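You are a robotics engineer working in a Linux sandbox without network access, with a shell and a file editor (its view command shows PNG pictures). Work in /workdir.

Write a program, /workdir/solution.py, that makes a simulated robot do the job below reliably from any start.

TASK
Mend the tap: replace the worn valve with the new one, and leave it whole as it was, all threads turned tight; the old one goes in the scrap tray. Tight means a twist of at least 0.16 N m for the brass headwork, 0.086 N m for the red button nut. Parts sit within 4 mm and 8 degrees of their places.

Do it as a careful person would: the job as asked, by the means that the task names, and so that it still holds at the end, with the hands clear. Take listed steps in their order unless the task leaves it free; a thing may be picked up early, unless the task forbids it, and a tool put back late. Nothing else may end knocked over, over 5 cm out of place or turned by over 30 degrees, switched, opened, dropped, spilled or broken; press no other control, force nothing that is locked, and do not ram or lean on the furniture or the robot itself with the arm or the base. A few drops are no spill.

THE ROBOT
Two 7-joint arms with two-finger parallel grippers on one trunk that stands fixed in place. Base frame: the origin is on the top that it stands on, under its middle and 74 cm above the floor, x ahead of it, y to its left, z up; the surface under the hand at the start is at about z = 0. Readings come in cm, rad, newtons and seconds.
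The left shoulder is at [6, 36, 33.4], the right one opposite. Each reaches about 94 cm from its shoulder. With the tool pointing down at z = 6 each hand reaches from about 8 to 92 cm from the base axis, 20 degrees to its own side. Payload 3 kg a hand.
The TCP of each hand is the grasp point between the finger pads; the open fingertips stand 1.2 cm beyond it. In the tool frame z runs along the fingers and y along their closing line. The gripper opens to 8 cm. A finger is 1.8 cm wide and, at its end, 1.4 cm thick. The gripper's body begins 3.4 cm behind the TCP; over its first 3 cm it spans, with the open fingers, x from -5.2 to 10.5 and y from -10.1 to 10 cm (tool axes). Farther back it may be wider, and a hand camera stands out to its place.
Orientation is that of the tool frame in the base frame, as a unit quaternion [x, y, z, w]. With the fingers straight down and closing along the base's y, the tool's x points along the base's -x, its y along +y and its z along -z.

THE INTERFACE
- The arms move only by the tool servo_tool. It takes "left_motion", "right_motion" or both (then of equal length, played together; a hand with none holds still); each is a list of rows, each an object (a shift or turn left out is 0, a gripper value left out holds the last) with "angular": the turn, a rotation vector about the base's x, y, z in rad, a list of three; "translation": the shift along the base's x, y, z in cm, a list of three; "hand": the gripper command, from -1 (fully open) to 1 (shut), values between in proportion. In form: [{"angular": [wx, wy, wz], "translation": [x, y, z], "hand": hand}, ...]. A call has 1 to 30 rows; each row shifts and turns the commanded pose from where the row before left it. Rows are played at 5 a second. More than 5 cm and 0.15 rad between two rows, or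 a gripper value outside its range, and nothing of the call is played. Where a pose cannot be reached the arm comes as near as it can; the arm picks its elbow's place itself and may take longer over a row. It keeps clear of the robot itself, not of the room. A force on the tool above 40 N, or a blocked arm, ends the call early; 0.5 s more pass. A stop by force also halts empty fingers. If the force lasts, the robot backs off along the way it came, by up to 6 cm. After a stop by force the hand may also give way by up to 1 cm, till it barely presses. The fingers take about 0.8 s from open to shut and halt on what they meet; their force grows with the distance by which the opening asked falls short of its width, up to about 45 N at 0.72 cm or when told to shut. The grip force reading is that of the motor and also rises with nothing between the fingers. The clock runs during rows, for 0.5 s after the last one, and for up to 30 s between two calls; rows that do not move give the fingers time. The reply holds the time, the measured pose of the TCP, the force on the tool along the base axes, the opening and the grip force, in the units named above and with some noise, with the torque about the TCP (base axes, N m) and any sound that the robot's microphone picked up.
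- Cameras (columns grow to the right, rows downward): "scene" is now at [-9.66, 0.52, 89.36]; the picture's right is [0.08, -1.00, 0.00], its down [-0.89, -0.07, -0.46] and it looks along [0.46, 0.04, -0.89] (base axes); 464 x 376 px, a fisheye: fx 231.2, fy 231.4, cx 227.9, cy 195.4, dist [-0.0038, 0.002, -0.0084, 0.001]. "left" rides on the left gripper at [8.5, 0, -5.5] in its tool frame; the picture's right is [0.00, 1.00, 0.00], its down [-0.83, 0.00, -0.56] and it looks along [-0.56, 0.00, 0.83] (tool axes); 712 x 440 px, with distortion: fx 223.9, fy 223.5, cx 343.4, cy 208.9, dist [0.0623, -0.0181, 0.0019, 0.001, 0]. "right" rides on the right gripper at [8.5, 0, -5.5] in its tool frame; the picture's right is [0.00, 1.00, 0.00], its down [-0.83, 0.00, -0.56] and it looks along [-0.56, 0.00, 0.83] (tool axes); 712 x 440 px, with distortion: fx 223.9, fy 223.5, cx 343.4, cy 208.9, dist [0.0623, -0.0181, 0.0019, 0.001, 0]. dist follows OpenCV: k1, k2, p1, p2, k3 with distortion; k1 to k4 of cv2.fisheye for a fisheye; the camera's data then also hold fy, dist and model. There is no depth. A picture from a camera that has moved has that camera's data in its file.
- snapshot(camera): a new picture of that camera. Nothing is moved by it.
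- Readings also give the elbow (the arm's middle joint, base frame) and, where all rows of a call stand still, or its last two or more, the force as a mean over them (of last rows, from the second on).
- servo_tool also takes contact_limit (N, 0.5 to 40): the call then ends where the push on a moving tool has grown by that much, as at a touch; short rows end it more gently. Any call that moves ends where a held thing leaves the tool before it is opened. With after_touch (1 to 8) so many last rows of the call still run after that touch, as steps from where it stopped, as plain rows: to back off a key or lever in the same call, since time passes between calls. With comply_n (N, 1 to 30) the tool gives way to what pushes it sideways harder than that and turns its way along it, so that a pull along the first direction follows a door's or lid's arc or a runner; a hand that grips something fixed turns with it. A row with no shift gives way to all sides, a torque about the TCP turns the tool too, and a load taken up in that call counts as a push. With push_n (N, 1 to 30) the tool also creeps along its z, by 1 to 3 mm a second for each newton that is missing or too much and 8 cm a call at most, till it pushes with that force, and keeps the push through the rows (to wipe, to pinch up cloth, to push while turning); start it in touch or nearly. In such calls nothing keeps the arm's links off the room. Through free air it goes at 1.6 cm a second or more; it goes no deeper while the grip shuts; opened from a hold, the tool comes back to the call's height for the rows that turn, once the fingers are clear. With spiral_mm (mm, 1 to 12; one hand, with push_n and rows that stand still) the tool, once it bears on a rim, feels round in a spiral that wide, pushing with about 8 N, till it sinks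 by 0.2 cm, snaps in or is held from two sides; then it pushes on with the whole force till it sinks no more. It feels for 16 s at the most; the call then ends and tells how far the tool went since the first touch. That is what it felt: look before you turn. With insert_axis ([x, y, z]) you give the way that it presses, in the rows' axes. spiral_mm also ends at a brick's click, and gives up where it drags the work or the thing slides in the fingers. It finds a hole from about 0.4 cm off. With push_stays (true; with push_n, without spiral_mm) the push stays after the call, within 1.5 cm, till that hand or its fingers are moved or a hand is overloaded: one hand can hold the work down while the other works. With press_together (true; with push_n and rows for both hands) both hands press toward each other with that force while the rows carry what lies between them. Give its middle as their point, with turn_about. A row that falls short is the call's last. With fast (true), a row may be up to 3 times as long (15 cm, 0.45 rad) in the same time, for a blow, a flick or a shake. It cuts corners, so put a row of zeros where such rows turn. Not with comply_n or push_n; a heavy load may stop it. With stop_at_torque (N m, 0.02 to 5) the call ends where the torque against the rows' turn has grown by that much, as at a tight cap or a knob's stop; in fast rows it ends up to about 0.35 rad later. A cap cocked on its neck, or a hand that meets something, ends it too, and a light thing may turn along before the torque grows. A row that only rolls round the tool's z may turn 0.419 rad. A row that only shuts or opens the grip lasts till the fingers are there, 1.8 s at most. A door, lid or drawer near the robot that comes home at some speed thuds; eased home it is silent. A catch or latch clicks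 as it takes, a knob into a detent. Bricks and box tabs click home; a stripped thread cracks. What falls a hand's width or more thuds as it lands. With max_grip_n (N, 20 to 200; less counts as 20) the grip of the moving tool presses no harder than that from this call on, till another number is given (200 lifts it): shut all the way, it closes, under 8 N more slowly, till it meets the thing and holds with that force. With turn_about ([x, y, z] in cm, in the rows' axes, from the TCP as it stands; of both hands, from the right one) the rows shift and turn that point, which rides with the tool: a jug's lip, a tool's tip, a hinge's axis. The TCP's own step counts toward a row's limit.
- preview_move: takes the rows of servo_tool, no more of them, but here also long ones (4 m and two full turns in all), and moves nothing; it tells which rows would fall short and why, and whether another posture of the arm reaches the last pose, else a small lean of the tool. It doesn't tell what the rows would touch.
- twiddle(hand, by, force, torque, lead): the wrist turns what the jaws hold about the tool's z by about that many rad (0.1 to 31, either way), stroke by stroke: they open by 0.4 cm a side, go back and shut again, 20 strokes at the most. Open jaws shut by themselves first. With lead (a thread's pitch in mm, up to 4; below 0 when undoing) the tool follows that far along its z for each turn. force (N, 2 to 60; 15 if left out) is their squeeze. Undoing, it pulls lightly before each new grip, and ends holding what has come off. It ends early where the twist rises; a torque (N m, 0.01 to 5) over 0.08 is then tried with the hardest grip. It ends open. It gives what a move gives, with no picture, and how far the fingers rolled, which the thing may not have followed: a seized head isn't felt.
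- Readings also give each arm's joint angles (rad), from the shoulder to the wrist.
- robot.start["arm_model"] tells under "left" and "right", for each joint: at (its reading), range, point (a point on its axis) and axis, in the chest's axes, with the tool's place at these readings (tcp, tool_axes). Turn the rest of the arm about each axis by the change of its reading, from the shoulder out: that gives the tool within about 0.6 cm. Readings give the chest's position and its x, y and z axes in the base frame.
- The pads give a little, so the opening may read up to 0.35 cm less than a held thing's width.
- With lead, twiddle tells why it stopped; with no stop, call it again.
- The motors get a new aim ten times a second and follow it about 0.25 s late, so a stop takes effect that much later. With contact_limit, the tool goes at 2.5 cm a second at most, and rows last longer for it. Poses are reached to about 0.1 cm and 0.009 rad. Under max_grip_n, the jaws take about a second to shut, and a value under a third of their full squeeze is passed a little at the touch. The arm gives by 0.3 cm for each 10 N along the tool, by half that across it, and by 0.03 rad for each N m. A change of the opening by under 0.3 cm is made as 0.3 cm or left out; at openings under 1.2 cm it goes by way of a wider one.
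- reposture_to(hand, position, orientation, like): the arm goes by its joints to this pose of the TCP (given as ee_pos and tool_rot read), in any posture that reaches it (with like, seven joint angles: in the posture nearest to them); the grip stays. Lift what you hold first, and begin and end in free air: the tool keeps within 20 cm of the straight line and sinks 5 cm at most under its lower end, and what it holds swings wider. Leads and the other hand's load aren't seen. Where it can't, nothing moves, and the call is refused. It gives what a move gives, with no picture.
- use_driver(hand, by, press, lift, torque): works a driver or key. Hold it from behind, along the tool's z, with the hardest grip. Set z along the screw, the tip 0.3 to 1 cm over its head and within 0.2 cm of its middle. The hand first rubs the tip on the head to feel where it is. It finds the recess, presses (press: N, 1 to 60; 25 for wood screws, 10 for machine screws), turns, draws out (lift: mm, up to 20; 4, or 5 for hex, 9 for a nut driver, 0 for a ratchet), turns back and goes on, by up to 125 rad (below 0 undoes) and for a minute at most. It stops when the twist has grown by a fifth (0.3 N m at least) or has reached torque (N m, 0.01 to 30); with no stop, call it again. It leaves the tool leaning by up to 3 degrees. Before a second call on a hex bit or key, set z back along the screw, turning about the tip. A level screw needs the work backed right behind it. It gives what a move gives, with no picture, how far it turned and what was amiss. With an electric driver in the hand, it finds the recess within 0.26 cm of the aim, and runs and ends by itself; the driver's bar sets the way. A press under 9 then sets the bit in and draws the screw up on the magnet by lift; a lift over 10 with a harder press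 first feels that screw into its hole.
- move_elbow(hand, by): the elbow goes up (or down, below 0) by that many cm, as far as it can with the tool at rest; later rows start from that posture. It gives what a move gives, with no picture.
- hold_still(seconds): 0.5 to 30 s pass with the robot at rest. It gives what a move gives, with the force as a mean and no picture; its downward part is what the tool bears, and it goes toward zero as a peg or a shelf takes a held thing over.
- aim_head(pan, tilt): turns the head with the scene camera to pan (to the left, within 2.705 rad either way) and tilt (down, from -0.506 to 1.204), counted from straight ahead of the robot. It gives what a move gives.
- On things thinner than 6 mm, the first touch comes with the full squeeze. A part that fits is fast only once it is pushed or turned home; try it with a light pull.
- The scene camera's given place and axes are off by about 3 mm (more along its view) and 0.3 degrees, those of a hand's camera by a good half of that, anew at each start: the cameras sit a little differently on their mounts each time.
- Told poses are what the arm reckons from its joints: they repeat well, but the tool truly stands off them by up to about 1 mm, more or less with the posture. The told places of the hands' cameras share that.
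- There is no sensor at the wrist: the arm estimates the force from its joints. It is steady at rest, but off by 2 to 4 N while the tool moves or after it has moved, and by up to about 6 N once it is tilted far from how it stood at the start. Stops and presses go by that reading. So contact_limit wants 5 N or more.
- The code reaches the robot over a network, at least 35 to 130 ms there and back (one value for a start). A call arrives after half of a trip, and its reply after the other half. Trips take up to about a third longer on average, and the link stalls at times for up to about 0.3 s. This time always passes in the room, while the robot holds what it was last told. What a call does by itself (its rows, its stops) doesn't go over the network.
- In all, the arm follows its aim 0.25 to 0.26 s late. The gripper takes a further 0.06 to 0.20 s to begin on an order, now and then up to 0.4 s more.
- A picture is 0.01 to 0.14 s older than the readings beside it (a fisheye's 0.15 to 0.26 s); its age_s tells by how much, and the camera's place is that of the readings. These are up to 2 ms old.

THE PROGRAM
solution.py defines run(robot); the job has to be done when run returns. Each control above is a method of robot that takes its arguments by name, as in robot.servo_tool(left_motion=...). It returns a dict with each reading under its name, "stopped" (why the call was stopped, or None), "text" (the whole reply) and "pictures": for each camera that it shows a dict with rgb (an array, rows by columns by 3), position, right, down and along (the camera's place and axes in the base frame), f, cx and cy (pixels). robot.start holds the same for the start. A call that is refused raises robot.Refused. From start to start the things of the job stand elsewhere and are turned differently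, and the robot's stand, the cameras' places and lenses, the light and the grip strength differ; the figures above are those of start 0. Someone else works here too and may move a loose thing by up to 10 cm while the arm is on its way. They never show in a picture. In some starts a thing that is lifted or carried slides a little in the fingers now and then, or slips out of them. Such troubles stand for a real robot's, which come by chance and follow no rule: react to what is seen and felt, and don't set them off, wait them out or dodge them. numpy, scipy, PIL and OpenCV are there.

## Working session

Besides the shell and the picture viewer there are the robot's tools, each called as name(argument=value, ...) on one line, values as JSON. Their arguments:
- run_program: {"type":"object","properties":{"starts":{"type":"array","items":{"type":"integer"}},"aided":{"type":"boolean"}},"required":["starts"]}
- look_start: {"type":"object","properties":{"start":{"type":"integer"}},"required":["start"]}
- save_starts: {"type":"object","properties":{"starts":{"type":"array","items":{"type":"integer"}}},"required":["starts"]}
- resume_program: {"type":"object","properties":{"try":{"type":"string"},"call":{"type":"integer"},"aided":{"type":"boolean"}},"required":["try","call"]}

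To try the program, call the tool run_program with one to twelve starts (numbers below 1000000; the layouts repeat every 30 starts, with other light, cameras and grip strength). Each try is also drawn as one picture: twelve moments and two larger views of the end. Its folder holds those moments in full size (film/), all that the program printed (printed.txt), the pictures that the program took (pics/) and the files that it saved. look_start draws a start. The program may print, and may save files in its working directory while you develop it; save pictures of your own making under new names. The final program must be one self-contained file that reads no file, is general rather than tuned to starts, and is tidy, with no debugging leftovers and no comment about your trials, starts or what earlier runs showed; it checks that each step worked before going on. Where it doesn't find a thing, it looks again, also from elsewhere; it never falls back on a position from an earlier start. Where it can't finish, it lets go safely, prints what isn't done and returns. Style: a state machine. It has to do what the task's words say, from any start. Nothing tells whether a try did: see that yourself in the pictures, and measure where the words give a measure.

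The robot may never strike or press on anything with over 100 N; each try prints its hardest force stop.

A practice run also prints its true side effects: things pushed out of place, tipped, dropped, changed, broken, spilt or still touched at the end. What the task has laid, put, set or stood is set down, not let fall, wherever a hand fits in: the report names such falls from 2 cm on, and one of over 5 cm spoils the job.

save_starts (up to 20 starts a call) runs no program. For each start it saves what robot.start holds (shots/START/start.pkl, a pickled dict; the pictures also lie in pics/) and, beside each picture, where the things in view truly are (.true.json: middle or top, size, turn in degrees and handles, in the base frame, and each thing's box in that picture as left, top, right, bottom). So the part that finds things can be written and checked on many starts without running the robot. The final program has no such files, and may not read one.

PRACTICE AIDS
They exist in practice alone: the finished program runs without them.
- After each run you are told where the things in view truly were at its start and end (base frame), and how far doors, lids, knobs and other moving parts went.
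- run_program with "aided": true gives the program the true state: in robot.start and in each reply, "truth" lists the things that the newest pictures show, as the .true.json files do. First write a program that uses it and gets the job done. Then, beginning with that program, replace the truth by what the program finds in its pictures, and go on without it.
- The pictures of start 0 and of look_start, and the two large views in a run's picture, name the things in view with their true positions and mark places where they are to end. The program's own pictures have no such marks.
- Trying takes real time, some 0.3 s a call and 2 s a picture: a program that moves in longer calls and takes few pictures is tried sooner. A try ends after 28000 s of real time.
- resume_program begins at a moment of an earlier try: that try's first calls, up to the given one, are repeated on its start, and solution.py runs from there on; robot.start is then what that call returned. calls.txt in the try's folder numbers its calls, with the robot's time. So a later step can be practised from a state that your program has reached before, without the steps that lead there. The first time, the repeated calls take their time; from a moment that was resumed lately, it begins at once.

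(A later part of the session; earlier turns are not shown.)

```bash
cd /workdir; grep -v "^      " runs/025_start40/log.txt | cut -c1-220 | sed -n 1,140p
```

```text
   0.0 SURVEY red button nut previews 0 cpu 1
  12.7 AIM red button nut previews 0 cpu 9
  39.8 TAKE red button nut previews 0 cpu 17
   check_tap [33.86, 6.18, 2.3] yaw 160 tilt 0 score 0.58 | true part [33.9, 6.1, 15.6] yaw -110.0 tilt 0
   feel foot-seat 0.1
  53.6 UNSCREW red button nut previews 0 cpu 17
   centre_tap [33.86, 6.05] shift [0.0, -0.13]
   centre_tap [33.86, 6.05] shift [0.0, -0.13]
   centre_tap [33.85, 6.05] shift [-0.0, -0.13]
   centre_tap [33.85, 6.05] shift [-0.0, -0.13]
   centre_tap [33.85, 6.05] shift [-0.01, -0.13]
   centre_tap [33.85, 6.05] shift [-0.01, -0.13]
   centre_tap [33.85, 6.05] shift [-0.01, -0.14]
   centre_tap [33.85, 6.05] shift [-0.01, -0.14]
 130.5 SET_DOWN red button nut previews 0 cpu 17
   first_in_reach [31.86, -7.82, 1.49] yaw 3.71 lean 0.00
 147.0 TAKE cross handle previews 1 cpu 17
   first_in_reach [28.54, 3.26, 22.11] yaw 3.62 lean 0.00
   see_on_tap [33.87, 6.03, 14.35] yaw 70 tilt 0 score 0.71 | true [33.9, 6.1, 14.4] yaw -110.0 tilt 0
   check_tap [33.85, 6.05, 2.3] yaw 160 tilt 0 score 0.58 | true part [33.9, 6.1, 14.4] yaw -110.0 tilt 0
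   feel foot-seat 0.09
 163.6 SET_DOWN cross handle previews 2 cpu 18
   first_in_reach [48.86, -18.82, 1.38] yaw 3.59 lean 0.00
 176.9 TAKE spindle collar previews 3 cpu 18
   check_tap [33.85, 6.05, 2.3] yaw 160 tilt 0 score 0.58 | true part [33.9, 6.1, 13.1] yaw -110.0 tilt 0
   feel foot-seat 0.05
 192.9 SET_DOWN spindle collar previews 3 cpu 18
   first_in_reach [25.86, -9.82, 1.4] yaw 3.59 lean 0.00
 205.9 TAKE bell cover previews 4 cpu 18
   check_tap [33.85, 6.05, 2.3] yaw 160 tilt 0 score 0.58 | true part [33.9, 6.1, 11.0] yaw -110.0 tilt 0
   feel foot-seat 0.1
 221.0 SET_DOWN bell cover previews 4 cpu 18
   first_in_reach [57.86, -18.82, 2.8] yaw 2.54 lean 0.00
 235.1 TAKE brass headwork previews 5 cpu 18
   check_tap [33.85, 6.05, 2.3] yaw 160 tilt 0 score 0.58 | true part [33.9, 6.1, 12.3] yaw -110.0 tilt 0
   feel foot-seat 0.06
 252.4 UNSCREW brass headwork previews 5 cpu 18
   centre_tap [33.82, 6.07] shift [-0.04, -0.11]
   centre_tap [33.82, 6.06] shift [-0.04, -0.12]
   centre_tap [33.82, 6.06] shift [-0.03, -0.13]
   centre_tap [33.82, 6.06] shift [-0.04, -0.12]
 291.8 SET_DOWN brass headwork previews 5 cpu 18
   first_in_reach [48.86, -26.82, 3.58] yaw 3.19 lean 0.00
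 305.5 TAKE worn valve previews 6 cpu 19
   check_tap [33.82, 6.06, 2.3] yaw 160 tilt 0 score 0.58 | true part [33.9, 6.1, 9.8] yaw -110.0 tilt 0
   feel foot-seat 0.04
 320.3 SET_DOWN worn valve previews 6 cpu 19
   first_in_reach [36.38, -19.66, 3.3] yaw 3.19 lean 0.00
   first_in_reach [37.23, -19.95, 3.3] yaw 3.19 lean 0.00
 339.2 FIND worn valve previews 8 cpu 19
   first_in_reach [31.24, -20.23, 10.21] yaw 3.19 lean 0.00
   examine [37.2, -20.0] -> [37.19, -19.94, 2.05] yaw 0 tilt 0 score 0.73 | true [37.2, -20.0, 2.1] yaw -109.0 tilt 0
 342.2 FIND new valve previews 9 cpu 20
   first_in_reach [29.34, 26.98, 10.71] yaw 4.23 lean 0.00
   examine [32.1, 32.3] -> [31.95, 32.0, 2.55] yaw -2 tilt 0 score 0.76 | true [32.0, 32.0, 2.6] yaw -90.0 tilt 0
 347.9 PICK new valve previews 14 cpu 20
   first_in_reach [31.95, 32.0, 3.8] yaw 4.32 lean 0.00
 362.2 FIT new valve previews 16 cpu 21
   first_in_reach [33.82, 6.06, 11.0] yaw 2.75 lean 0.00
   check_tap [34.25, 6.05, 2.3] yaw 160 tilt 0 score 0.55 | true part [33.9, 6.1, 14.2] yaw -90.0 tilt 0
   first_in_reach [34.25, 6.05, 11.0] yaw 2.75 lean 0.00
 383.3 CHECK new valve previews 18 cpu 21
   feel foot-seat 0.04
 386.9 FIND brass headwork previews 18 cpu 21
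   first_in_reach [43.35, -24.44, 12.19] yaw 2.73 lean 0.00
   examine [48.9, -26.8] -> [48.91, -26.8, 3.35] yaw 47 tilt 0 score 0.64 | true [48.9, -26.9, 3.3] yaw -132.0 tilt 0
 391.1 PICK brass headwork previews 19 cpu 21
   first_in_reach [48.91, -26.8, 3.6] yaw 2.75 lean 0.00
 404.5 FIT brass headwork previews 21 cpu 22
   first_in_reach [34.25, 6.05, 13.1] yaw 3.13 lean 0.00
   check_tap [33.94, 6.27, 2.3] yaw 160 tilt 0 score 0.50 | true part [34.4, 6.1, 15.8] yaw -20.0 tilt 0
   first_in_reach [33.94, 6.27, 13.1] yaw 3.14 lean 0.00
 415.6 SCREW brass headwork previews 23 cpu 22
 452.8 TIGHTEN brass headwork previews 23 cpu 22
   check_tap [33.94, 6.27, 2.3] yaw 160 tilt 0 score 0.50 | true part [33.9, 6.1, 12.3] yaw 63.0 tilt 0
   feel foot-seat 0.11
 488.6 CHECK brass headwork previews 23 cpu 22
   feel foot-seat 0.04
   first_in_reach [36.34, 11.77, 21.09] yaw 1.16 lean 0.00
   see_on_tap [33.8, 6.07, 12.25] yaw 149 tilt 0 score 0.60 | true [33.9, 6.1, 12.3] yaw -31.0 tilt 0
 498.7 FIND bell cover previews 24 cpu 23
   first_in_reach [60.26, -13.32, 9.6] yaw 1.16 lean 0.00
   examine [57.9, -18.8] -> [57.89, -18.87, 1.5] yaw 0 tilt 0 score 0.82 | true [58.0, -18.9, 1.5] yaw -169.0 tilt 0
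 501.9 PICK bell cover previews 25 cpu 24
   first_in_reach [57.89, -18.87, 2.8] yaw 0.79 lean 0.00
 515.3 FIT bell cover previews 27 cpu 24
   first_in_reach [33.94, 6.27, 12.3] yaw 2.36 lean 0.00
   check_tap [34.17, 5.86, 2.3] yaw 159 tilt 0 score 0.57 | true part [33.9, 6.3, 18.2] yaw -169.0 tilt 0
   first_in_reach [34.17, 5.86, 12.3] yaw 2.36 lean 0.00
 535.9 CHECK bell cover previews 29 cpu 25
   feel foot-seat 0.09
 546.3 FIND spindle collar previews 29 cpu 25
   first_in_reach [21.62, -5.57, 8.38] yaw 2.36 lean 0.00
   examine [25.9, -9.8] -> [25.94, -9.86, 0.6] yaw -1 tilt 0 score 0.84 | true [26.0, -9.8, 0.6] yaw -109.0 tilt 0
 549.5 PICK spindle collar previews 30 cpu 25
   first_in_reach [25.94, -9.86, 1.4] yaw 2.36 lean 0.00
 565.1 FIT spindle collar previews 32 cpu 26
   first_in_reach [34.17, 5.86, 13.9] yaw 3.93 lean 0.00
   check_tap [34.17, 5.86, 2.3] yaw 159 tilt 0 score 0.57 | true part [34.4, 5.9, 17.3] yaw -109.0 tilt 0
   first_in_reach [34.17, 5.86, 13.9] yaw 3.93 lean 0.00
 584.8 CHECK spindle collar previews 34 cpu 26
   feel foot-seat 0.1
 593.8 FIND cross handle previews 34 cpu 26
   first_in_reach [42.86, -18.62, 8.41] yaw 3.11 lean 0.00
   examine [48.9, -18.8] -> [48.86, -18.88, 0.65] yaw 70 tilt 0 score 0.69 | true [48.9, -18.9, 0.7] yaw -110.0 tilt 0
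 596.6 PICK cross handle previews 35 cpu 26
   first_in_reach [48.86, -18.88, 1.38] yaw 3.58 lean 0.00
 607.1 FIT cross handle previews 36 cpu 26
   first_in_reach [34.17, 5.86, 15.08] yaw 3.38 lean 0.00
   check_tap [34.17, 5.86, 2.3] yaw 159 tilt 0 score 0.57 | true part [34.3, 5.8, 17.3] yaw -121.0 tilt 0
   first_in_reach [34.17, 5.86, 15.08] yaw 3.38 lean 0.00
 626.6 CHECK cross handle previews 38 cpu 27
   feel foot-seat 0.08
 631.3 FIND red button nut previews 38 cpu 27
   first_in_reach [26.03, -9.24, 8.38] yaw 3.38 lean 0.00
   examine [31.9, -7.8] -> [31.96, -7.81, 0.6] yaw 3 tilt 0 score 1.12 | true [32.0, -7.8, 0.6] yaw -7.0 tilt 0
 635.1 PICK red button nut previews 39 cpu 27
   first_in_reach [31.96, -7.81, 1.42] yaw 2.36 lean 0.00
 650.1 FIT red button nut previews 41 cpu 28
   first_in_reach [34.17, 5.86, 16.99] yaw 3.43 lean 0.00
   check_tap [34.17, 5.86, 2.3] yaw 159 tilt 0 score 0.57 | true part [34.2, 5.9, 17.2] yaw 144.0 tilt 0
   first_in_reach [34.17, 5.86, 16.99] yaw 3.43 lean 0.00
 660.3 SCREW red button nut previews 43 cpu 28
   TROUBLE in screw : it is not between the fingers
 672.6 RECOVER red button nut previews 43 cpu 28
   check_tap [34.17, 5.86, 2.3] yaw 159 tilt 0 score 0.57 | true part [45.8, 0.4, 0.6] yaw 116.0 tilt 180
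 676.2 TAKE red button nut previews 43 cpu 28
   check_tap [33.82, 6.05, 2.3] yaw 160 tilt 0 score 0.51 | true part [45.8, 0.4, 0.6] yaw 116.0 tilt 180
   feel foot-seat None
   TROUBLE in take : it is not on the tap
 685.2 RECOVER red button nut previews 43 cpu 28
   check_tap [33.82, 6.05, 2.3] yaw 160 tilt 0 score 0.51 | true part [45.8, 0.4, 0.6] yaw 116.0 tilt 180 (old)
 689.0 FIND red button nut previews 43 cpu 28
   first_in_reach [50.57, 3.65, 12.88] yaw 0.60 lean 0.00
   first_in_reach [45.66, 0.37, 8.5] yaw 2.69 lean 0.00
   TROUBLE in first_in_reach : the hand cannot get there
   examine [45.6, 0.3] -> [45.72, 0.31, 0.6] yaw 3 tilt 180 score 0.46 | true [45.8, 0.4, 0.6] yaw 116.0 tilt 180
 710.2 PICK red button nut previews 45 cpu 32
   first_in_reach [45.72, 0.31, 1.53] yaw 0.05 lean 0.29
 727.0 SET_DOWN red button nut previews 46 cpu 33
```

```bash
cd /workdir; grep -v "^      " runs/025_start40/log.txt | cut -c1-200 | sed -n 141,200p; echo; grep -v "^      " runs/025_start44/log.txt | cut -c1-200 | grep -v "centre_tap\|check_tap" 
```

```text
   first_in_reach [50.72, -19.77, 1.37] yaw 0.05 lean -0.90
 746.1 FIND red button nut previews 47 cpu 34
   first_in_reach [55.85, -19.48, 8.38] yaw 0.06 lean 0.00
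   first_in_reach [50.14, -19.63, 8.38] yaw 2.15 lean 0.00
   TROUBLE in first_in_reach : the hand cannot get there
   examine [49.9, -19.8] -> [50.27, -19.64, 0.91] yaw 182 tilt 90 score 0.40 | true [50.3, -19.7, 0.9] yaw 93.0 tilt 90
 755.2 PICK red button nut previews 49 cpu 35
   first_in_reach [50.27, -19.64, 1.62] yaw 3.19 lean -0.62
 766.0 SET_DOWN red button nut previews 50 cpu 35
   first_in_reach [27.56, -7.4, 1.1] yaw 1.10 lean 0.55
 783.0 FIND red button nut previews 51 cpu 36
   first_in_reach [30.6, -1.48, 11.4] yaw 1.10 lean 0.00
   examine [27.9, -6.8] -> [27.52, -7.62, 0.6] yaw 0 tilt 0 score 0.89 | true [27.5, -7.6, 0.6] yaw -46.0 tilt 0
 789.5 PICK red button nut previews 52 cpu 36
   first_in_reach [27.52, -7.62, 1.42] yaw 1.18 lean 0.00
 804.0 FIT red button nut previews 54 cpu 37
   first_in_reach [33.82, 6.05, 16.99] yaw 3.44 lean 0.00
   check_tap [34.16, 5.85, 2.3] yaw 160 tilt 0 score 0.50 | true part [33.8, 5.9, 17.2] yaw -7.0 tilt 0
   first_in_reach [34.16, 5.85, 16.99] yaw 3.43 lean 0.00
 811.0 SCREW red button nut previews 56 cpu 37
   TROUBLE in screw : its thread does not take
 816.0 RECOVER red button nut previews 56 cpu 37
 817.1 SET_DOWN red button nut previews 56 cpu 37
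   first_in_reach [29.86, -7.82, 1.42] yaw -0.78 lean 0.00
 834.1 FIND red button nut previews 57 cpu 37
   first_in_reach [34.17, -11.99, 8.38] yaw -0.77 lean 0.00
   examine [29.9, -7.8] -> [29.92, -7.74, 0.6] yaw -4 tilt 0 score 0.97 | true [29.9, -7.8, 0.6] yaw 115.0 tilt 0
 836.8 PICK red button nut previews 58 cpu 38
   first_in_reach [29.92, -7.74, 1.42] yaw 0.39 lean 0.00
 851.8 FIT red button nut previews 60 cpu 38
   first_in_reach [34.16, 5.85, 16.99] yaw 3.43 lean 0.00
   check_tap [34.16, 5.85, 2.3] yaw 160 tilt 0 score 0.50 | true part [34.3, 5.8, 17.2] yaw -161.0 tilt 0
   first_in_reach [34.16, 5.85, 16.99] yaw 3.43 lean 0.00
 860.0 SCREW red button nut previews 62 cpu 38
   TROUBLE in screw : its thread does not take
 864.9 RECOVER red button nut previews 62 cpu 38
 866.0 SET_DOWN red button nut previews 62 cpu 38
   first_in_reach [28.86, -7.82, 1.42] yaw -0.77 lean 0.00
 878.1 FIND red button nut previews 63 cpu 39
   first_in_reach [33.15, -12.01, 8.38] yaw -0.77 lean 0.00
   examine [28.9, -7.8] -> [28.93, -7.73, 0.6] yaw 0 tilt 0 score 0.95 | true [28.9, -7.8, 0.6] yaw -41.0 tilt 0
 881.7 PICK red button nut previews 64 cpu 39
   first_in_reach [28.93, -7.73, 1.42] yaw -0.79 lean 0.00
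 897.8 FIT red button nut previews 66 cpu 39
   first_in_reach [34.16, 5.85, 16.99] yaw 3.43 lean 0.00
   check_tap [34.16, 5.85, 2.3] yaw 160 tilt 0 score 0.50 | true part [34.2, 5.8, 17.2] yaw 110.0 tilt 0
   first_in_reach [34.16, 5.85, 16.99] yaw 3.43 lean 0.00
 907.5 SCREW red button nut previews 68 cpu 40
   TROUBLE in screw : its thread does not take
 912.4 RECOVER red button nut previews 68 cpu 40
 913.5 SET_DOWN red button nut previews 68 cpu 40
   first_in_reach [27.86, -7.82, 1.42] yaw -0.77 lean 0.00
 925.4 FIND red button nut previews 69 cpu 40
   first_in_reach [32.16, -12.0, 8.38] yaw -0.77 lean 0.00
   examine [27.9, -7.8] -> [27.91, -7.8, 0.6] yaw -1 tilt 0 score 0.93 | true [27.9, -7.9, 0.6] yaw -130.0 tilt 0
 928.8 PICK red button nut previews 70 cpu 40
   first_in_reach [27.91, -7.8, 1.42] yaw -0.79 lean 0.00
 944.3 FIT red button nut previews 72 cpu 41
   first_in_reach [34.16, 5.85, 16.99] yaw 3.43 lean 0.00
   check_tap [34.16, 5.85, 2.3] yaw 160 tilt 0 score 0.50 | true part [34.2, 5.8, 17.2] yaw 21.0 tilt 0

   0.0 SURVEY red button nut previews 0 cpu 1
  11.5 AIM red button nut previews 0 cpu 9
  39.9 TAKE red button nut previews 0 cpu 17
   feel foot-seat 0.06
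  54.0 UNSCREW red button nut previews 0 cpu 17
 131.3 SET_DOWN red button nut previews 0 cpu 17
   first_in_reach [31.37, 6.79, 1.49] yaw 3.91 lean 0.00
 152.1 TAKE cross handle previews 1 cpu 17
   first_in_reach [24.01, 17.94, 22.11] yaw 3.63 lean 0.00
   see_on_tap [29.33, 20.76, 14.35] yaw 23 tilt 0 score 0.64 | true [29.3, 20.8, 14.4] yaw -66.0 tilt 0
   feel foot-seat 0.05
 170.1 SET_DOWN cross handle previews 2 cpu 18
   first_in_reach [37.37, -7.21, 1.38] yaw 2.25 lean 0.00
 183.9 TAKE spindle collar previews 3 cpu 18
   feel foot-seat 0.03
 200.0 SET_DOWN spindle collar previews 3 cpu 18
   first_in_reach [26.37, 3.79, 1.4] yaw 2.25 lean 0.00
 214.9 TAKE bell cover previews 4 cpu 18
   feel foot-seat 0.06
 230.8 SET_DOWN bell cover previews 4 cpu 18
   first_in_reach [46.37, -9.21, 2.8] yaw 2.25 lean 0.00
   TROUBLE in set_down : stopped in row 10 (right hand): the held thing left the tool; the commanded pose is now the measured one
 234.8 RECOVER bell cover previews 5 cpu 18
 239.4 FIND bell cover previews 5 cpu 19
   first_in_reach [42.62, -4.55, 9.6] yaw 2.24 lean 0.00
   examine [46.4, -9.2] -> None | true [39.4, -15.8, 1.5] yaw -49.0 tilt 177 (old)
   first_in_reach [44.39, -12.32, 9.6] yaw 0.60 lean 0.00
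   first_in_reach [39.42, -15.83, 9.6] yaw 2.69 lean 0.00
   TROUBLE in first_in_reach : the hand cannot get there
   examine [39.4, -15.7] -> [39.47, -15.88, 1.5] yaw 2 tilt 180 score 0.72 | true [39.4, -15.8, 1.5] yaw -49.0 tilt 177 (old)
 269.4 TAKE brass headwork previews 8 cpu 27
   feel foot-seat 0.04
 289.7 UNSCREW brass headwork previews 8 cpu 27
 328.2 SET_DOWN brass headwork previews 8 cpu 27
   first_in_reach [31.37, -0.21, 3.69] yaw 3.91 lean 0.00
 348.7 TAKE worn valve previews 9 cpu 27
   feel foot-seat 0.05
 362.9 SET_DOWN worn valve previews 9 cpu 28
   first_in_reach [24.01, -10.01, 3.3] yaw 3.63 lean 0.00
   first_in_reach [24.39, -9.98, 3.3] yaw 3.63 lean 0.00
 377.4 FIND worn valve previews 11 cpu 28
   first_in_reach [19.08, -12.78, 10.21] yaw 3.63 lean 0.00
   examine [24.4, -10.0] -> [24.47, -9.86, 2.05] yaw 3 tilt 0 score 0.84 | true -
 388.1 FIND new valve previews 12 cpu 28
   TROUBLE in first_in_reach : the hand cannot get there
   TROUBLE in examine : the hand cannot get there
   TROUBLE in find : the hand cannot get there
 388.1 RECOVER new valve previews 48 cpu 30
 396.5 FIND new valve previews 48 cpu 30
   TROUBLE in first_in_reach : the hand cannot get there
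   TROUBLE in examine : the hand cannot get there
   first_in_reach [36.01, 23.76, 12.11] yaw 0.60 lean 0.00
   first_in_reach [29.71, 21.84, 12.11] yaw 2.69 lean 0.00
   TROUBLE in first_in_reach : the hand cannot get there
   examine [31.1, 20.4] -> None | true [22.0, 42.0, 2.6] yaw -90.0 tilt 0 (old)
   first_in_reach [22.74, -14.28, 10.21] yaw 2.69 lean 0.00
   first_in_reach [28.27, -17.25, 10.21] yaw 0.60 lean 0.00
   TROUBLE in first_in_reach : the hand cannot get there
   examine [28.2, -16.9] -> None | true [22.0, 42.0, 2.6] yaw -90.0 tilt 0 (old)
   first_in_reach [34.78, 30.28, 12.11] yaw 0.60 lean 0.00
   examine [29.8, 26.9] -> None | true [22.0, 42.0, 2.6] yaw -90.0 tilt 0 (old)
   first_in_reach [22.38, -10.99, 10.21] yaw 0.60 lean 0.00
   first_in_reach [12.93, -13.04, 8.78] yaw 2.69 lean -0.60
   TROUBLE in first_in_reach : the hand cannot get there
   examine [17.4, -14.4] -> None | true [22.0, 42.0, 2.6] yaw -90.0 tilt 0 (old)
   TROUBLE in first_in_reach : the hand cannot get there
   TROUBLE in examine : the hand cannot get there
   first_in_reach [22.95, -6.05, 10.21] yaw 2.69 lean 0.00
   examine [28.4, -8.6] -> None | true [22.0, 42.0, 2.6] yaw -90.0 tilt 0 (old)
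   TROUBLE in first_in_reach : the hand cannot get there
   TROUBLE in examine : the hand cannot get there
   first_in_reach [20.28, 9.94, 9.81] yaw 3.20 lean 0.00
   first_in_reach [27.43, 11.0, 9.81] yaw 1.11 lean 0.00
   TROUBLE in first_in_reach : the hand cannot get there
   examine [26.3, 10.3] -> None | true [22.0, 42.0, 2.6] yaw -90.0 tilt 0 (old)
   first_in_reach [39.28, 21.07, 12.88] yaw 1.11 lean 0.00
   first_in_reach [37.61, 15.45, 9.81] yaw 3.20 lean 0.00
   TROUBLE in first_in_reach : the hand cannot get there
   examine [36.6, 15.7] -> None | true [22.0, 42.0, 2.6] yaw -90.0 tilt 0 (old)
   first_in_reach [12.95, -6.51, 10.21] yaw 3.20 lean 0.00
   first_in_reach [19.44, -4.81, 10.21] yaw 1.11 lean 0.00
   TROUBLE in first_in_reach : the hand cannot get there
   examine [18.9, -6.2] -> None | true [22.0, 42.0, 2.6] yaw -90.0 tilt 0 (old)
   first_in_reach [33.48, -9.87, 9.81] yaw 1.11 lean 0.00
   examine [30.8, -15.2] -> None | true [22.0, 42.0, 2.6] yaw -90.0 tilt 0 (old)
   TROUBLE in find : it is nowhere to be seen
 512.4 RECOVER new valve previews 180 cpu 48
 525.5 FIND new valve previews 180 cpu 48
   TROUBLE in first_in_reach : the hand cannot get there
   TROUBLE in examine : the hand cannot get there
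   first_in_reach [35.73, 23.92, 12.11] yaw 0.60 lean 0.00
   first_in_reach [29.83, 22.02, 12.11] yaw 2.69 lean 0.00
   TROUBLE in first_in_reach : the hand cannot get there
   examine [30.8, 20.5] -> None | true [22.0, 42.0, 2.6] yaw -90.0 tilt 0 (old)
   first_in_reach [30.77, 17.52, 10.88] yaw 2.69 lean 0.00
   examine [36.2, 14.9] -> None | true [22.0, 42.0, 2.6] yaw -90.0 tilt 0 (old)
   first_in_reach [33.87, 44.66, 13.4] yaw 3.74 lean -0.30
   examine [35.9, 46.0] -> None | true [22.0, 42.0, 2.6] yaw -90.0 tilt 0 (old)
   first_in_reach [24.97, -11.75, 10.21] yaw 3.74 lean 0.00
   first_in_reach [28.93, -7.67, 10.21] yaw 1.65 lean 0.00
   first_in_reach [28.93, -7.67, 10.21] yaw -0.45 lean 0.00
   examine [29.9, -8.4] -> None | true [22.0, 42.0, 2.6] yaw -90.0 tilt 0 (old)
   first_in_reach [32.84, -19.07, 10.21] yaw -0.45 lean 0.00
   first_in_reach [26.79, -17.65, 10.21] yaw 1.65 lean 0.00
   first_in_reach [26.79, -17.65, 10.21] yaw 3.74 lean 0.00
   examine [27.4, -16.5] -> None | true [22.0, 42.0, 2.6] yaw -90.0 tilt 0 (old)
   first_in_reach [35.15, 30.0, 12.11] yaw 0.60 lean 0.00
   examine [30.2, 26.6] -> None | true [22.0, 42.0, 2.6] yaw -90.0 tilt 0 (old)
   first_in_reach [37.62, 31.16, 12.11] yaw 0.60 lean 0.00
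   examine [32.7, 27.8] -> None | true [22.0, 42.0, 2.6] yaw -90.0 tilt 0 (old)
   first_in_reach [20.76, 24.82, 9.81] yaw 4.25 lean 0.00
   examine [23.5, 30.2] -> None | true [22.0, 42.0, 2.6] yaw -90.0 tilt 0 (old)
   first_in_reach [23.43, 4.98, 9.81] yaw 4.25 lean 0.00
   first_in_reach [24.75, 11.2, 12.11] yaw 2.15 lean 0.00
   first_in_reach [24.75, 11.2, 12.11] yaw 0.06 lean 0.00
   examine [26.1, 10.3] -> None | true [22.0, 42.0, 2.6] yaw -90.0 tilt 0 (old)
   first_in_reach [25.2, -4.85, 10.21] yaw 0.06 lean 0.00
   first_in_reach [19.07, -5.42, 10.21] yaw 2.15 lean 0.00
   first_in_reach [19.07, -5.42, 10.21] yaw 4.25 lean 0.00
   examine [19.2, -5.2] -> None | true [22.0, 42.0, 2.6] yaw -90.0 tilt 0 (old)
   first_in_reach [14.46, -9.81, 10.21] yaw 2.15 lean 0.00
   first_in_reach [20.06, -13.43, 9.85] yaw 0.06 lean -0.30
   TROUBLE in first_in_reach : the hand cannot get there
   examine [17.8, -14.8] -> None | true [22.0, 42.0, 2.6] yaw -90.0 tilt 0 (old)
   TROUBLE in find : it is nowhere to be seen
 648.5 GIVE_UP new valve previews 264 cpu 65
 650.8 FINISH new valve previews 264 cpu 65
END 654.3 troubles {'bell cover': 1, 'new valve': 13}
```

```bash
cd /workdir; awk '/486.8 TIGHTEN/,/663.3 RECOVER/' runs/025_start33/log.txt | grep "twidd" | cut -c1-420; awk '/806.6 TIGHTEN/,/847.0 CHECK/' runs/025_start33/log.txt | grep "twidd" | cut -c1-420; awk '/1150.4 TIGHTEN/,/1178.5 RECOVER/' runs/025_start33/log.txt | cut -c1-400
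```

```text
      .  532.4 twidd 0  {'hand': 'right', 'by': 6.283185307179586, 'force': 25, 'torque': 0.22, 'lead': 2.0} [25.57, 16.06, 12.88] F [-1.6, 1.1, 0.1] T -0.17 w 2.88 q [1.1, 0.3, 0.1, 2.2, -0.1, 0.6, -0.7]  fingers rolled: 6.283 strokes: 4
      .  577.0 twidd 0  {'hand': 'right', 'by': 6.283185307179586, 'force': 25, 'torque': 0.22, 'lead': 2.0} [25.57, 16.01, 12.86] F [-1.5, 0.1, 0.5] T -0.13 w 2.9 q [1.0, 0.3, 0.2, 2.2, -0.1, 0.6, -0.7]  fingers rolled: 6.283 strokes: 4
      .  620.5 twidd 0  {'hand': 'right', 'by': 6.283185307179586, 'force': 25, 'torque': 0.22, 'lead': 2.0} [25.62, 15.97, 12.88] F [-0.8, 0.8, -1.1] T 0.01 w 2.88 q [1.0, 0.3, 0.2, 2.2, -0.1, 0.6, -0.7]  fingers rolled: 6.283 strokes: 4
      .  663.3 twidd 0  {'hand': 'right', 'by': 6.283185307179586, 'force': 25, 'torque': 0.22, 'lead': 2.0} [25.62, 15.92, 12.86] F [0.4, 0.8, -0.2] T 0.07 w 2.9 q [0.9, 0.3, 0.3, 2.2, -0.2, 0.6, -0.7]  fingers rolled: 6.283 strokes: 4
      .  846.0 twidd 0  {'hand': 'right', 'by': 6.283185307179586, 'force': 25, 'torque': 0.22, 'lead': 2.0} [25.6, 15.92, 12.86] F [-1.0, 1.1, -0.4] T -0.2 w 2.9 q [1.3, 0.3, -0.1, 2.2, 0.0, 0.6, -0.9] the twist at the wrist rose to the torque asked for fingers rolled: 3.037 strokes: 4
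1150.4 TIGHTEN red button nut previews 49 cpu 31
      . 1151.2 servo 1   [25.65, 16.06, 16.21] F [-1.0, 1.4, 1.2] T -0.07 w 2.9 q [0.8, 0.3, 0.4, 2.2, -0.1, 0.7, -0.7] 
      locate PLATE [25.93, 16.07, 2.3] yaw 253 tilt 0 score 0.47
   check_tap [25.62, 16.08, 2.3] yaw 252 tilt 0 score 0.53 | true part [25.5, 15.9, 15.6] yaw -123.0 tilt 0
      . 1152.7 servo 1 [1.0]  [25.58, 16.03, 17.23] F [-3.5, -0.5, 0.1] T -0.19 w 1.75 q [0.8, 0.3, 0.4, 2.2, -0.1, 0.7, -0.7] 
      . 1153.7 servo 1 [1.0]  [25.58, 16.03, 17.23] F [-3.8, -0.6, -0.1] T -0.2 w 1.75 q [0.8, 0.3, 0.4, 2.2, -0.1, 0.7, -0.7] 
      . 1154.5 servo 1  {'contact_limit': 7} [25.58, 16.03, 17.23] F [-3.7, -0.7, -0.1] T -0.21 w 1.75 q [0.8, 0.3, 0.4, 2.2, -0.1, 0.7, -0.7] 
      . 1155.8 servo 4  {'contact_limit': 6} [25.58, 16.03, 17.22] F [-1.2, 1.6, -0.1] T -0.19 w 1.75 q [0.8, 0.3, 0.4, 2.2, -0.1, 0.7, -0.7] stopped in row 3 (right hand): the force on the tool changed by as much as was asked; the 
   feel foot-seat -0.18
      . 1156.6 servo 1   [25.58, 16.03, 17.23] F [-3.0, 1.1, -4.1] T -0.19 w 1.75 q [0.8, 0.3, 0.4, 2.2, -0.1, 0.7, -0.7] 
      . 1158.1 servo 1 [0.275]  [25.59, 16.03, 17.23] F [-0.6, 2.1, -0.2] T -0.2 w 2.84 q [0.8, 0.3, 0.4, 2.2, -0.1, 0.7, -0.7] 
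      . 1159.3 servo 3  {'contact_limit': 9} [25.65, 16.07, 16.42] F [-1.0, 0.9, 1.1] T -0.03 w 2.84 q [0.8, 0.3, 0.4, 2.2, -0.1, 0.7, -0.7] 
      . 1171.9 twidd 0  {'hand': 'right', 'by': 6.283185307179586, 'force': 25, 'torque': 0.13, 'lead': 0.95} [25.61, 16.07, 16.41] F [-1.1, -0.4, -0.3] T -0.15 w 2.88 q [0.9, 0.3, 0.3, 2.2, -0.1, 0.7, -0.2] the twist at the wrist rose to the torque asked for fingers rolled: 0.384 strokes: 2
      . 1172.7 servo 1 [0.275]  [25.61, 16.07, 16.41] F [-1.2, -0.5, -0.2] T -0.15 w 2.88 q [0.9, 0.3, 0.3, 2.2, -0.1, 0.7, -0.2] 
1172.7 CHECK red button nut previews 49 cpu 31
      . 1173.5 servo 1 [1.0]  [25.6, 16.08, 17.32] F [-1.4, 1.0, -1.1] T -0.2 w 1.76 q [0.9, 0.3, 0.3, 2.2, -0.1, 0.7, -0.2] 
      . 1175.1 servo 1 [1.0]  [25.59, 16.08, 17.32] F [-1.8, 0.7, -1.2] T -0.2 w 1.75 q [0.9, 0.3, 0.3, 2.2, -0.1, 0.7, -0.2] 
      . 1175.9 servo 1  {'contact_limit': 7} [25.59, 16.08, 17.32] F [-1.8, 0.8, -1.1] T -0.2 w 1.75 q [0.9, 0.3, 0.3, 2.2, -0.1, 0.7, -0.2] 
      . 1177.5 servo 4  {'contact_limit': 6} [25.6, 16.08, 17.32] F [-2.5, 0.0, -0.9] T -0.23 w 1.75 q [0.9, 0.3, 0.3, 2.2, -0.1, 0.7, -0.2] stopped in row 4 (right hand): the force on the tool changed by as much as was asked; the 
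   feel foot-seat -0.08
1177.5 FIND worn valve previews 49 cpu 31
   first_in_reach [36.81, -10.3, 10.21] yaw 1.49 lean 0.00
      . 1178.5 servo 1   [25.62, 16.1, 18.22] F [-1.2, -0.3, -0.6] T -0.19 w 0.7 q [0.9, 0.2, 0.3, 2.2, -0.1, 0.7, -0.2] stopped in row 1 (right hand): the held thing left the tool; the commanded pose is now the
   TROUBLE in examine : stopped in row 1 (right hand): the held thing left the tool; the commanded pose is now the measured one
   TROUBLE in find : stopped in row 1 (right hand): the held thing left the tool; the commanded pose is now the measured one
1178.5 RECOVER worn valve previews 50 cpu 31
```

```bash
cd /workdir; ls runs/025_start33 | grep -v "\.pk$"; cat runs/025_start33/printed.txt | head -20; ls runs/025_start33/film; head -5 runs/025_start33/calls.txt; tail -3 runs/025_start33/calls.txt; cat dev/base.py; nproc; free -g | head -2
```

```text
calls.txt
film
film.png
log.txt
pics
printed.txt
solution.py
brass headwork: it does not get tight
bell cover: it sits too high
worn valve: stopped in row 1 (right hand): the held thing left the tool; the commanded pose is now the measured one
worn valve: looking for it
The tap is mended and the worn valve is in the scrap tray.
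00_0s.png
01_46s.png
02_82s.png
03_121s.png
04_174s.png
05_241s.png
06_372s.png
07_577s.png
08_776s.png
09_907s.png
10_1061s.png
11_1204s.png
1 1.0 s servo_tool
2 2.5 s servo_tool
3 3.3 s servo_tool
4 5.5 s servo_tool
5 5.6 s snapshot
668 1200.7 s servo_tool
669 1200.8 s snapshot
670 1203.4 s servo_tool
import sys, time; sys.path.insert(0,'/workdir/dev')
for _f in ('a_arm','b_see','c_things','d_room','e_job'): exec(compile(open('/workdir/dev/s/%s.py'%_f).read(),_f,'exec'))
from pk import load, mont, proj, crop, glob
R='/workdir/runs/'
def r2(v,n=2): return np.round(np.asarray(v,float),n).tolist()
def show(p): return p and '%s yaw %d tilt %d score %.2f' % (r2(p.middle), math.degrees(p.yaw), math.degrees(p.tilt), p.score)
def overlay(view, outline, half=60, sc=2.2, gamma=0.7):
    u,v,_=view.pixels(outline); c=np.array([u.mean(),v.mean()])
    M=np.array([[sc,0,half*sc-c[0]*sc],[0,sc,half*sc-c[1]*sc]])
    im=cv2.warpAffine(view.picture['rgb'],M,(int(2*half*sc),)*2,flags=cv2.INTER_CUBIC); im=((im/255)**gamma*255).astype(np.uint8)
    for a,b in zip(u.mean(1),v.mean(1)):
        x,y=M@[a,b,1]; 
        if 0<=x<im.shape[1]-1 and 0<=y<im.shape[0]-1: im[int(round(y)),int(round(x))]=(0,255,0)
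    return im
PARTS={'nut':NUT,'handle':HANDLE,'collar':COLLAR,'cover':COVER,'headwork':HEADWORK,'valve':NEW_VALVE}
TRUE={'nut': 'red button nut', 'handle': 'cross handle', 'collar': 'black spindle collar', 'cover': 'bell cover', 'headwork': 'brass headwork', 'valve': 'new valve', 'worn': 'worn valve'}
2
               total        used        free      shared  buff/cache   available
Mem:               3           0           3           0           0           3
```

```bash
cd /workdir; grep -h "twidd" runs/02[0-5]*/log.txt runs/01[7-9]*/log.txt 2>/dev/null | cut -c1-330 | head -60
```

```text
      .  532.4 twidd 0  {'hand': 'right', 'by': 6.283185307179586, 'force': 25, 'torque': 0.22, 'lead': 2.0} [25.57, 16.06, 12.88] F [-1.6, 1.1, 0.1] T -0.17 w 2.88 q [1.1, 0.3, 0.1, 2.2, -0.1, 0.6, -0.7]  fingers rolled: 6.283 strokes: 4
      .  577.0 twidd 0  {'hand': 'right', 'by': 6.283185307179586, 'force': 25, 'torque': 0.22, 'lead': 2.0} [25.57, 16.01, 12.86] F [-1.5, 0.1, 0.5] T -0.13 w 2.9 q [1.0, 0.3, 0.2, 2.2, -0.1, 0.6, -0.7]  fingers rolled: 6.283 strokes: 4
      .  620.5 twidd 0  {'hand': 'right', 'by': 6.283185307179586, 'force': 25, 'torque': 0.22, 'lead': 2.0} [25.62, 15.97, 12.88] F [-0.8, 0.8, -1.1] T 0.01 w 2.88 q [1.0, 0.3, 0.2, 2.2, -0.1, 0.6, -0.7]  fingers rolled: 6.283 strokes: 4
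      .  663.3 twidd 0  {'hand': 'right', 'by': 6.283185307179586, 'force': 25, 'torque': 0.22, 'lead': 2.0} [25.62, 15.92, 12.86] F [0.4, 0.8, -0.2] T 0.07 w 2.9 q [0.9, 0.3, 0.3, 2.2, -0.2, 0.6, -0.7]  fingers rolled: 6.283 strokes: 4
      .  846.0 twidd 0  {'hand': 'right', 'by': 6.283185307179586, 'force': 25, 'torque': 0.22, 'lead': 2.0} [25.6, 15.92, 12.86] F [-1.0, 1.1, -0.4] T -0.2 w 2.9 q [1.3, 0.3, -0.1, 2.2, 0.0, 0.6, -0.9] the twist at the wrist rose to the torque asked for fingers rolled: 3.037 strokes: 4
      . 1171.9 twidd 0  {'hand': 'right', 'by': 6.283185307179586, 'force': 25, 'torque': 0.13, 'lead': 0.95} [25.61, 16.07, 16.41] F [-1.1, -0.4, -0.3] T -0.15 w 2.88 q [0.9, 0.3, 0.3, 2.2, -0.1, 0.7, -0.2] the twist at the wrist rose to the torque asked for fingers rolled: 0.384 strokes: 2
      .  487.7 twidd 0  {'hand': 'right', 'by': 6.283185307179586, 'force': 25, 'torque': 0.22, 'lead': 2.0} [33.84, 6.1, 12.47] F [1.3, -1.0, 0.6] T -0.16 w 2.82 q [1.9, 0.4, -0.9, 2.4, 0.5, 0.6, -0.5] the twist at the wrist rose to the torque asked for fingers rolled: 1.518 strokes: 4
```

```bash
cd /workdir; awk '/449.9 SCREW/,/577.0 twid/' runs/025_start33/log.txt | cut -c1-260; awk '/452.8 TIGHTEN/,/488.6 CHECK/' runs/025_start40/log.txt | cut -c1-260
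```

```text
 449.9 SCREW brass headwork previews 19 cpu 22
      .  453.5 servo 11  {'push_n': 4} [25.58, 16.02, 12.91] F [-2.6, -1.0, 2.9] T 0.02 w 1.71 q [1.8, 0.4, -0.6, 2.2, 0.3, 0.6, 1.5] 
      .  455.3 servo 5  {'contact_limit': 8} [25.58, 16.02, 12.91] F [-1.7, -0.7, -0.6] T 0.03 w 1.71 q [1.8, 0.4, -0.6, 2.2, 0.3, 0.6, 1.5] stopped in row 5 (right hand): the force on the tool changed by as much as was asked; the 
      .  456.1 servo 1   [25.58, 16.03, 12.92] F [-0.6, -0.1, -2.7] T 0.07 w 1.71 q [1.8, 0.4, -0.6, 2.2, 0.3, 0.6, 1.5] 
      .  457.1 servo 1 [0.125]  [25.59, 16.03, 12.92] F [-1.0, -0.8, 0.0] T 0.09 w 3.51 q [1.8, 0.4, -0.6, 2.2, 0.3, 0.6, 1.5] 
      .  457.9 servo 1   [25.59, 16.03, 12.91] F [-1.1, -0.8, 0.2] T 0.09 w 3.51 q [1.8, 0.4, -0.6, 2.2, 0.3, 0.6, 1.5] 
      .  461.1 servo 13   [25.57, 16.01, 12.95] F [-0.6, 0.9, 0.1] T 0.03 w 3.51 q [0.9, 0.3, 0.3, 2.2, -0.2, 0.6, -3.1] 
      .  462.9 servo 1 [1.0] {'max_grip_n': 22} [25.6, 16.0, 12.94] F [-0.7, -0.1, 0.3] T -0.03 w 1.78 q [0.9, 0.3, 0.3, 2.2, -0.2, 0.6, -3.1] 
      .  466.1 servo 13   [25.61, 15.98, 12.84] F [-2.5, 0.6, 1.1] T 0.01 w 1.76 q [1.8, 0.4, -0.6, 2.2, 0.3, 0.6, 1.5] 
      .  467.4 servo 1 [0.125]  [25.61, 15.98, 12.84] F [-1.7, 0.4, 0.5] T 0.03 w 3.47 q [1.8, 0.4, -0.6, 2.2, 0.3, 0.6, 1.5] 
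      .  468.2 servo 1   [25.61, 15.98, 12.84] F [-1.8, 0.3, 0.7] T 0.03 w 3.47 q [1.8, 0.4, -0.6, 2.2, 0.3, 0.6, 1.5] 
      .  471.4 servo 13   [25.59, 15.99, 12.77] F [-0.6, 1.0, -0.1] T -0.21 w 3.47 q [0.9, 0.4, 0.3, 2.2, -0.2, 0.6, -3.1] 
      .  473.0 servo 1 [1.0] {'max_grip_n': 22} [25.59, 16.0, 12.76] F [-0.7, 1.4, -0.1] T -0.16 w 1.76 q [0.9, 0.4, 0.3, 2.2, -0.2, 0.6, -3.1] 
      .  476.3 servo 13   [25.6, 15.99, 12.65] F [-1.1, 0.7, 0.4] T 0.04 w 1.76 q [1.8, 0.4, -0.6, 2.2, 0.4, 0.6, 1.5] 
      .  477.3 servo 1 [0.125]  [25.6, 15.98, 12.64] F [-0.7, 0.5, 0.4] T 0.02 w 3.46 q [1.8, 0.4, -0.6, 2.2, 0.4, 0.6, 1.5] 
      .  478.2 servo 1   [25.6, 15.99, 12.64] F [-0.8, 0.2, 0.5] T 0.03 w 3.46 q [1.8, 0.4, -0.6, 2.2, 0.4, 0.6, 1.5] 
      .  481.4 servo 13   [25.62, 15.96, 12.66] F [-0.8, 0.8, 0.0] T 0.05 w 3.46 q [0.9, 0.4, 0.3, 2.2, -0.2, 0.6, -3.1] 
      .  483.0 servo 1 [1.0] {'max_grip_n': 22} [25.6, 15.97, 12.65] F [-1.0, 0.5, -0.1] T -0.05 w 1.75 q [0.9, 0.4, 0.3, 2.2, -0.2, 0.6, -3.1] 
      .  485.4 servo 9   [25.6, 15.98, 12.55] F [-1.5, -0.2, 0.9] T -0.05 w 1.75 q [1.5, 0.4, -0.3, 2.2, 0.2, 0.6, 0.2] 
      .  486.8 servo 1 [0.125]  [25.61, 15.98, 12.55] F [-0.8, -0.5, 0.8] T -0.03 w 3.55 q [1.5, 0.4, -0.3, 2.2, 0.2, 0.6, 0.2] 
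 486.8 TIGHTEN brass headwork previews 19 cpu 22
      .  487.9 servo 2   [25.66, 15.99, 17.55] F [-1.4, 0.2, 1.1] T -0.06 w 3.55 q [1.5, 0.3, -0.3, 2.2, 0.1, 0.7, 0.2] 
      .  490.3 servo 9   [25.61, 15.97, 17.59] F [-0.1, 0.6, 0.3] T -0.13 w 3.55 q [1.4, 0.2, -0.2, 2.2, 0.1, 0.7, -0.8] 
      locate PLATE [25.83, 16.01, 2.3] yaw 252 tilt 0 score 0.59
   check_tap [25.6, 16.0, 2.3] yaw 252 tilt 0 score 0.56 | true part [25.5, 15.9, 12.3] yaw -133.0 tilt 0
      .  491.7 servo 1 [0.44999999999999996]  [25.58, 15.98, 17.61] F [-0.5, 0.5, 0.3] T -0.13 w 2.14 q [1.4, 0.2, -0.2, 2.2, 0.1, 0.7, -0.8] 
      .  494.6 servo 11  {'contact_limit': 7} [25.62, 16.0, 13.53] F [-0.1, 0.7, 0.6] T 0.0 w 2.14 q [1.4, 0.3, -0.2, 2.2, 0.1, 0.6, -0.8] 
      .  497.3 servo 12  {'contact_limit': 6} [25.62, 15.99, 12.4] F [0.0, 1.0, 2.2] T -0.07 w 2.14 q [1.4, 0.4, -0.2, 2.2, 0.1, 0.6, -0.8] stopped in row 10 (right hand): the force on the tool changed by as much as was asked; the
   feel foot-seat 0.1
      .  498.1 servo 1   [25.63, 16.0, 12.6] F [-0.5, 0.3, 1.7] T -0.19 w 2.14 q [1.4, 0.3, -0.2, 2.2, 0.1, 0.6, -0.8] 
      .  499.1 servo 1 [0.125]  [25.63, 16.0, 12.59] F [-0.4, 0.5, 1.7] T -0.2 w 3.55 q [1.4, 0.3, -0.2, 2.2, 0.1, 0.6, -0.8] 
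      .  499.9 servo 1  {'contact_limit': 9} [25.65, 15.99, 12.49] F [-0.5, 0.8, 0.9] T -0.16 w 3.55 q [1.4, 0.4, -0.2, 2.2, 0.1, 0.6, -0.8] 
      .  532.4 twidd 0  {'hand': 'right', 'by': 6.283185307179586, 'force': 25, 'torque': 0.22, 'lead': 2.0} [25.57, 16.06, 12.88] F [-1.6, 1.1, 0.1] T -0.17 w 2.88 q [1.1, 0.3, 0.1, 2.2, -0.1, 0.6, -0.7]  fingers rolled: 6.283 strokes: 4
      .  533.2 servo 1   [25.58, 16.06, 12.88] F [-1.8, 1.2, -0.1] T -0.18 w 2.88 q [1.1, 0.3, 0.1, 2.2, -0.1, 0.6, -0.7] 
      locate PLATE [25.8, 15.7, 2.3] yaw 253 tilt 0 score 0.47
   check_tap [25.8, 15.7, 2.3] yaw 253 tilt 0 score 0.47 | true part [25.5, 15.9, 12.3] yaw 173.0 tilt 0
      .  534.8 servo 1 [0.44999999999999996]  [25.78, 15.69, 12.87] F [-1.9, 1.0, 0.4] T -0.05 w 2.38 q [1.1, 0.3, 0.1, 2.2, -0.1, 0.6, -0.7] 
      .  535.6 servo 1  {'contact_limit': 7} [25.78, 15.69, 12.86] F [-1.9, 1.1, 0.2] T -0.06 w 2.38 q [1.1, 0.3, 0.1, 2.2, -0.1, 0.6, -0.7] 
      .  537.7 servo 8  {'contact_limit': 6} [25.77, 15.7, 12.36] F [-1.0, 1.3, 1.4] T 0.01 w 2.09 q [1.1, 0.3, 0.1, 2.2, -0.1, 0.6, -0.7] stopped in row 8 (right hand): the force on the tool changed by as much as was asked; the 
   feel foot-seat 0.06
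      .  538.6 servo 1   [25.78, 15.71, 12.59] F [-1.5, 1.1, 0.7] T -0.05 w 2.09 q [1.1, 0.3, 0.1, 2.2, -0.1, 0.6, -0.7] 
      .  539.6 servo 1 [0.125]  [25.78, 15.7, 12.58] F [-1.5, 1.0, 0.7] T -0.05 w 3.47 q [1.1, 0.3, 0.1, 2.2, -0.1, 0.6, -0.7] 
      .  540.4 servo 1  {'contact_limit': 9} [25.76, 15.68, 12.47] F [-2.1, 1.7, 0.4] T -0.06 w 3.47 q [1.1, 0.3, 0.1, 2.2, -0.1, 0.6, -0.7] 
      .  577.0 twidd 0  {'hand': 'right', 'by': 6.283185307179586, 'force': 25, 'torque': 0.22, 'lead': 2.0} [25.57, 16.01, 12.86] F [-1.5, 0.1, 0.5] T -0.13 w 2.9 q [1.0, 0.3, 0.2, 2.2, -0.1, 0.6, -0.7]  fingers rolled: 6.283 strokes: 4
 452.8 TIGHTEN brass headwork previews 23 cpu 22
      .  453.8 servo 2   [33.99, 6.47, 17.57] F [0.7, 0.7, -0.6] T -0.16 w 3.51 q [2.3, 0.5, -1.3, 2.3, 0.7, 0.8, 0.2] 
      .  455.1 servo 4   [34.03, 6.53, 17.62] F [0.5, -0.4, 0.0] T -0.16 w 3.51 q [2.1, 0.3, -1.1, 2.3, 0.4, 0.7, -1.0] 
      .  455.9 servo 1   [33.99, 6.54, 17.61] F [0.3, -0.5, -0.4] T -0.1 w 3.51 q [2.1, 0.3, -1.1, 2.3, 0.4, 0.7, -1.0] 
      locate PLATE [34.05, 5.94, 2.3] yaw 160 tilt 0 score 0.50
   check_tap [33.94, 6.27, 2.3] yaw 160 tilt 0 score 0.50 | true part [33.9, 6.1, 12.3] yaw 63.0 tilt 0
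      .  457.1 servo 1 [0.44999999999999996]  [33.99, 6.54, 17.6] F [0.4, -0.2, -0.2] T -0.09 w 2.25 q [2.1, 0.3, -1.1, 2.3, 0.4, 0.7, -1.0] 
      .  459.9 servo 11  {'contact_limit': 7} [34.02, 6.54, 13.57] F [0.9, -0.5, 0.7] T -0.07 w 2.25 q [2.0, 0.4, -0.9, 2.3, 0.5, 0.6, -1.1] 
      .  462.5 servo 12  {'contact_limit': 6} [33.99, 6.52, 12.41] F [0.0, 0.4, 1.1] T -0.06 w 2.25 q [1.9, 0.4, -0.9, 2.3, 0.6, 0.6, -1.2] stopped in row 10 (right hand): the force on the tool changed by as much as was asked; the
   feel foot-seat 0.11
      .  463.2 servo 1   [34.0, 6.52, 12.55] F [-1.4, 0.7, -0.8] T -0.09 w 2.28 q [1.9, 0.4, -0.9, 2.3, 0.6, 0.6, -1.2] 
      .  464.2 servo 1 [0.125]  [34.01, 6.52, 12.55] F [1.0, 0.6, 0.0] T -0.08 w 3.48 q [1.9, 0.4, -0.9, 2.3, 0.6, 0.6, -1.2] 
      .  464.9 servo 1  {'contact_limit': 9} [34.0, 6.48, 12.43] F [0.8, 1.1, 0.4] T -0.12 w 3.48 q [1.9, 0.4, -0.9, 2.3, 0.6, 0.6, -1.2] 
      .  487.7 twidd 0  {'hand': 'right', 'by': 6.283185307179586, 'force': 25, 'torque': 0.22, 'lead': 2.0} [33.84, 6.1, 12.47] F [1.3, -1.0, 0.6] T -0.16 w 2.82 q [1.9, 0.4, -0.9, 2.4, 0.5, 0.6, -0.5] the twist at the wrist rose to the torque asked for finge
      .  488.6 servo 1 [0.125]  [33.84, 6.09, 12.47] F [1.2, -0.9, 0.8] T -0.16 w 3.51 q [1.9, 0.4, -0.9, 2.4, 0.5, 0.6, -0.5] 
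 488.6 CHECK brass headwork previews 23 cpu 22
```

```bash
cd /workdir; grep -l "twiddle" dev/*.py; grep -n "twiddle" -B6 -A14 dev/j1.py | head -90; ls runs/022_start1 | grep -v pk$; grep -ih "twist\|rolled" runs/02[123]*/printed.txt runs/02[123]*/*.txt | sort | uniq | cut -c1-260 | head -40
```

```text
dev/e11.py
dev/e2.py
dev/e3.py
dev/e8.py
dev/lib1.py
calls.txt
film
film.png
log.txt
pics
printed.txt
solution.py
```

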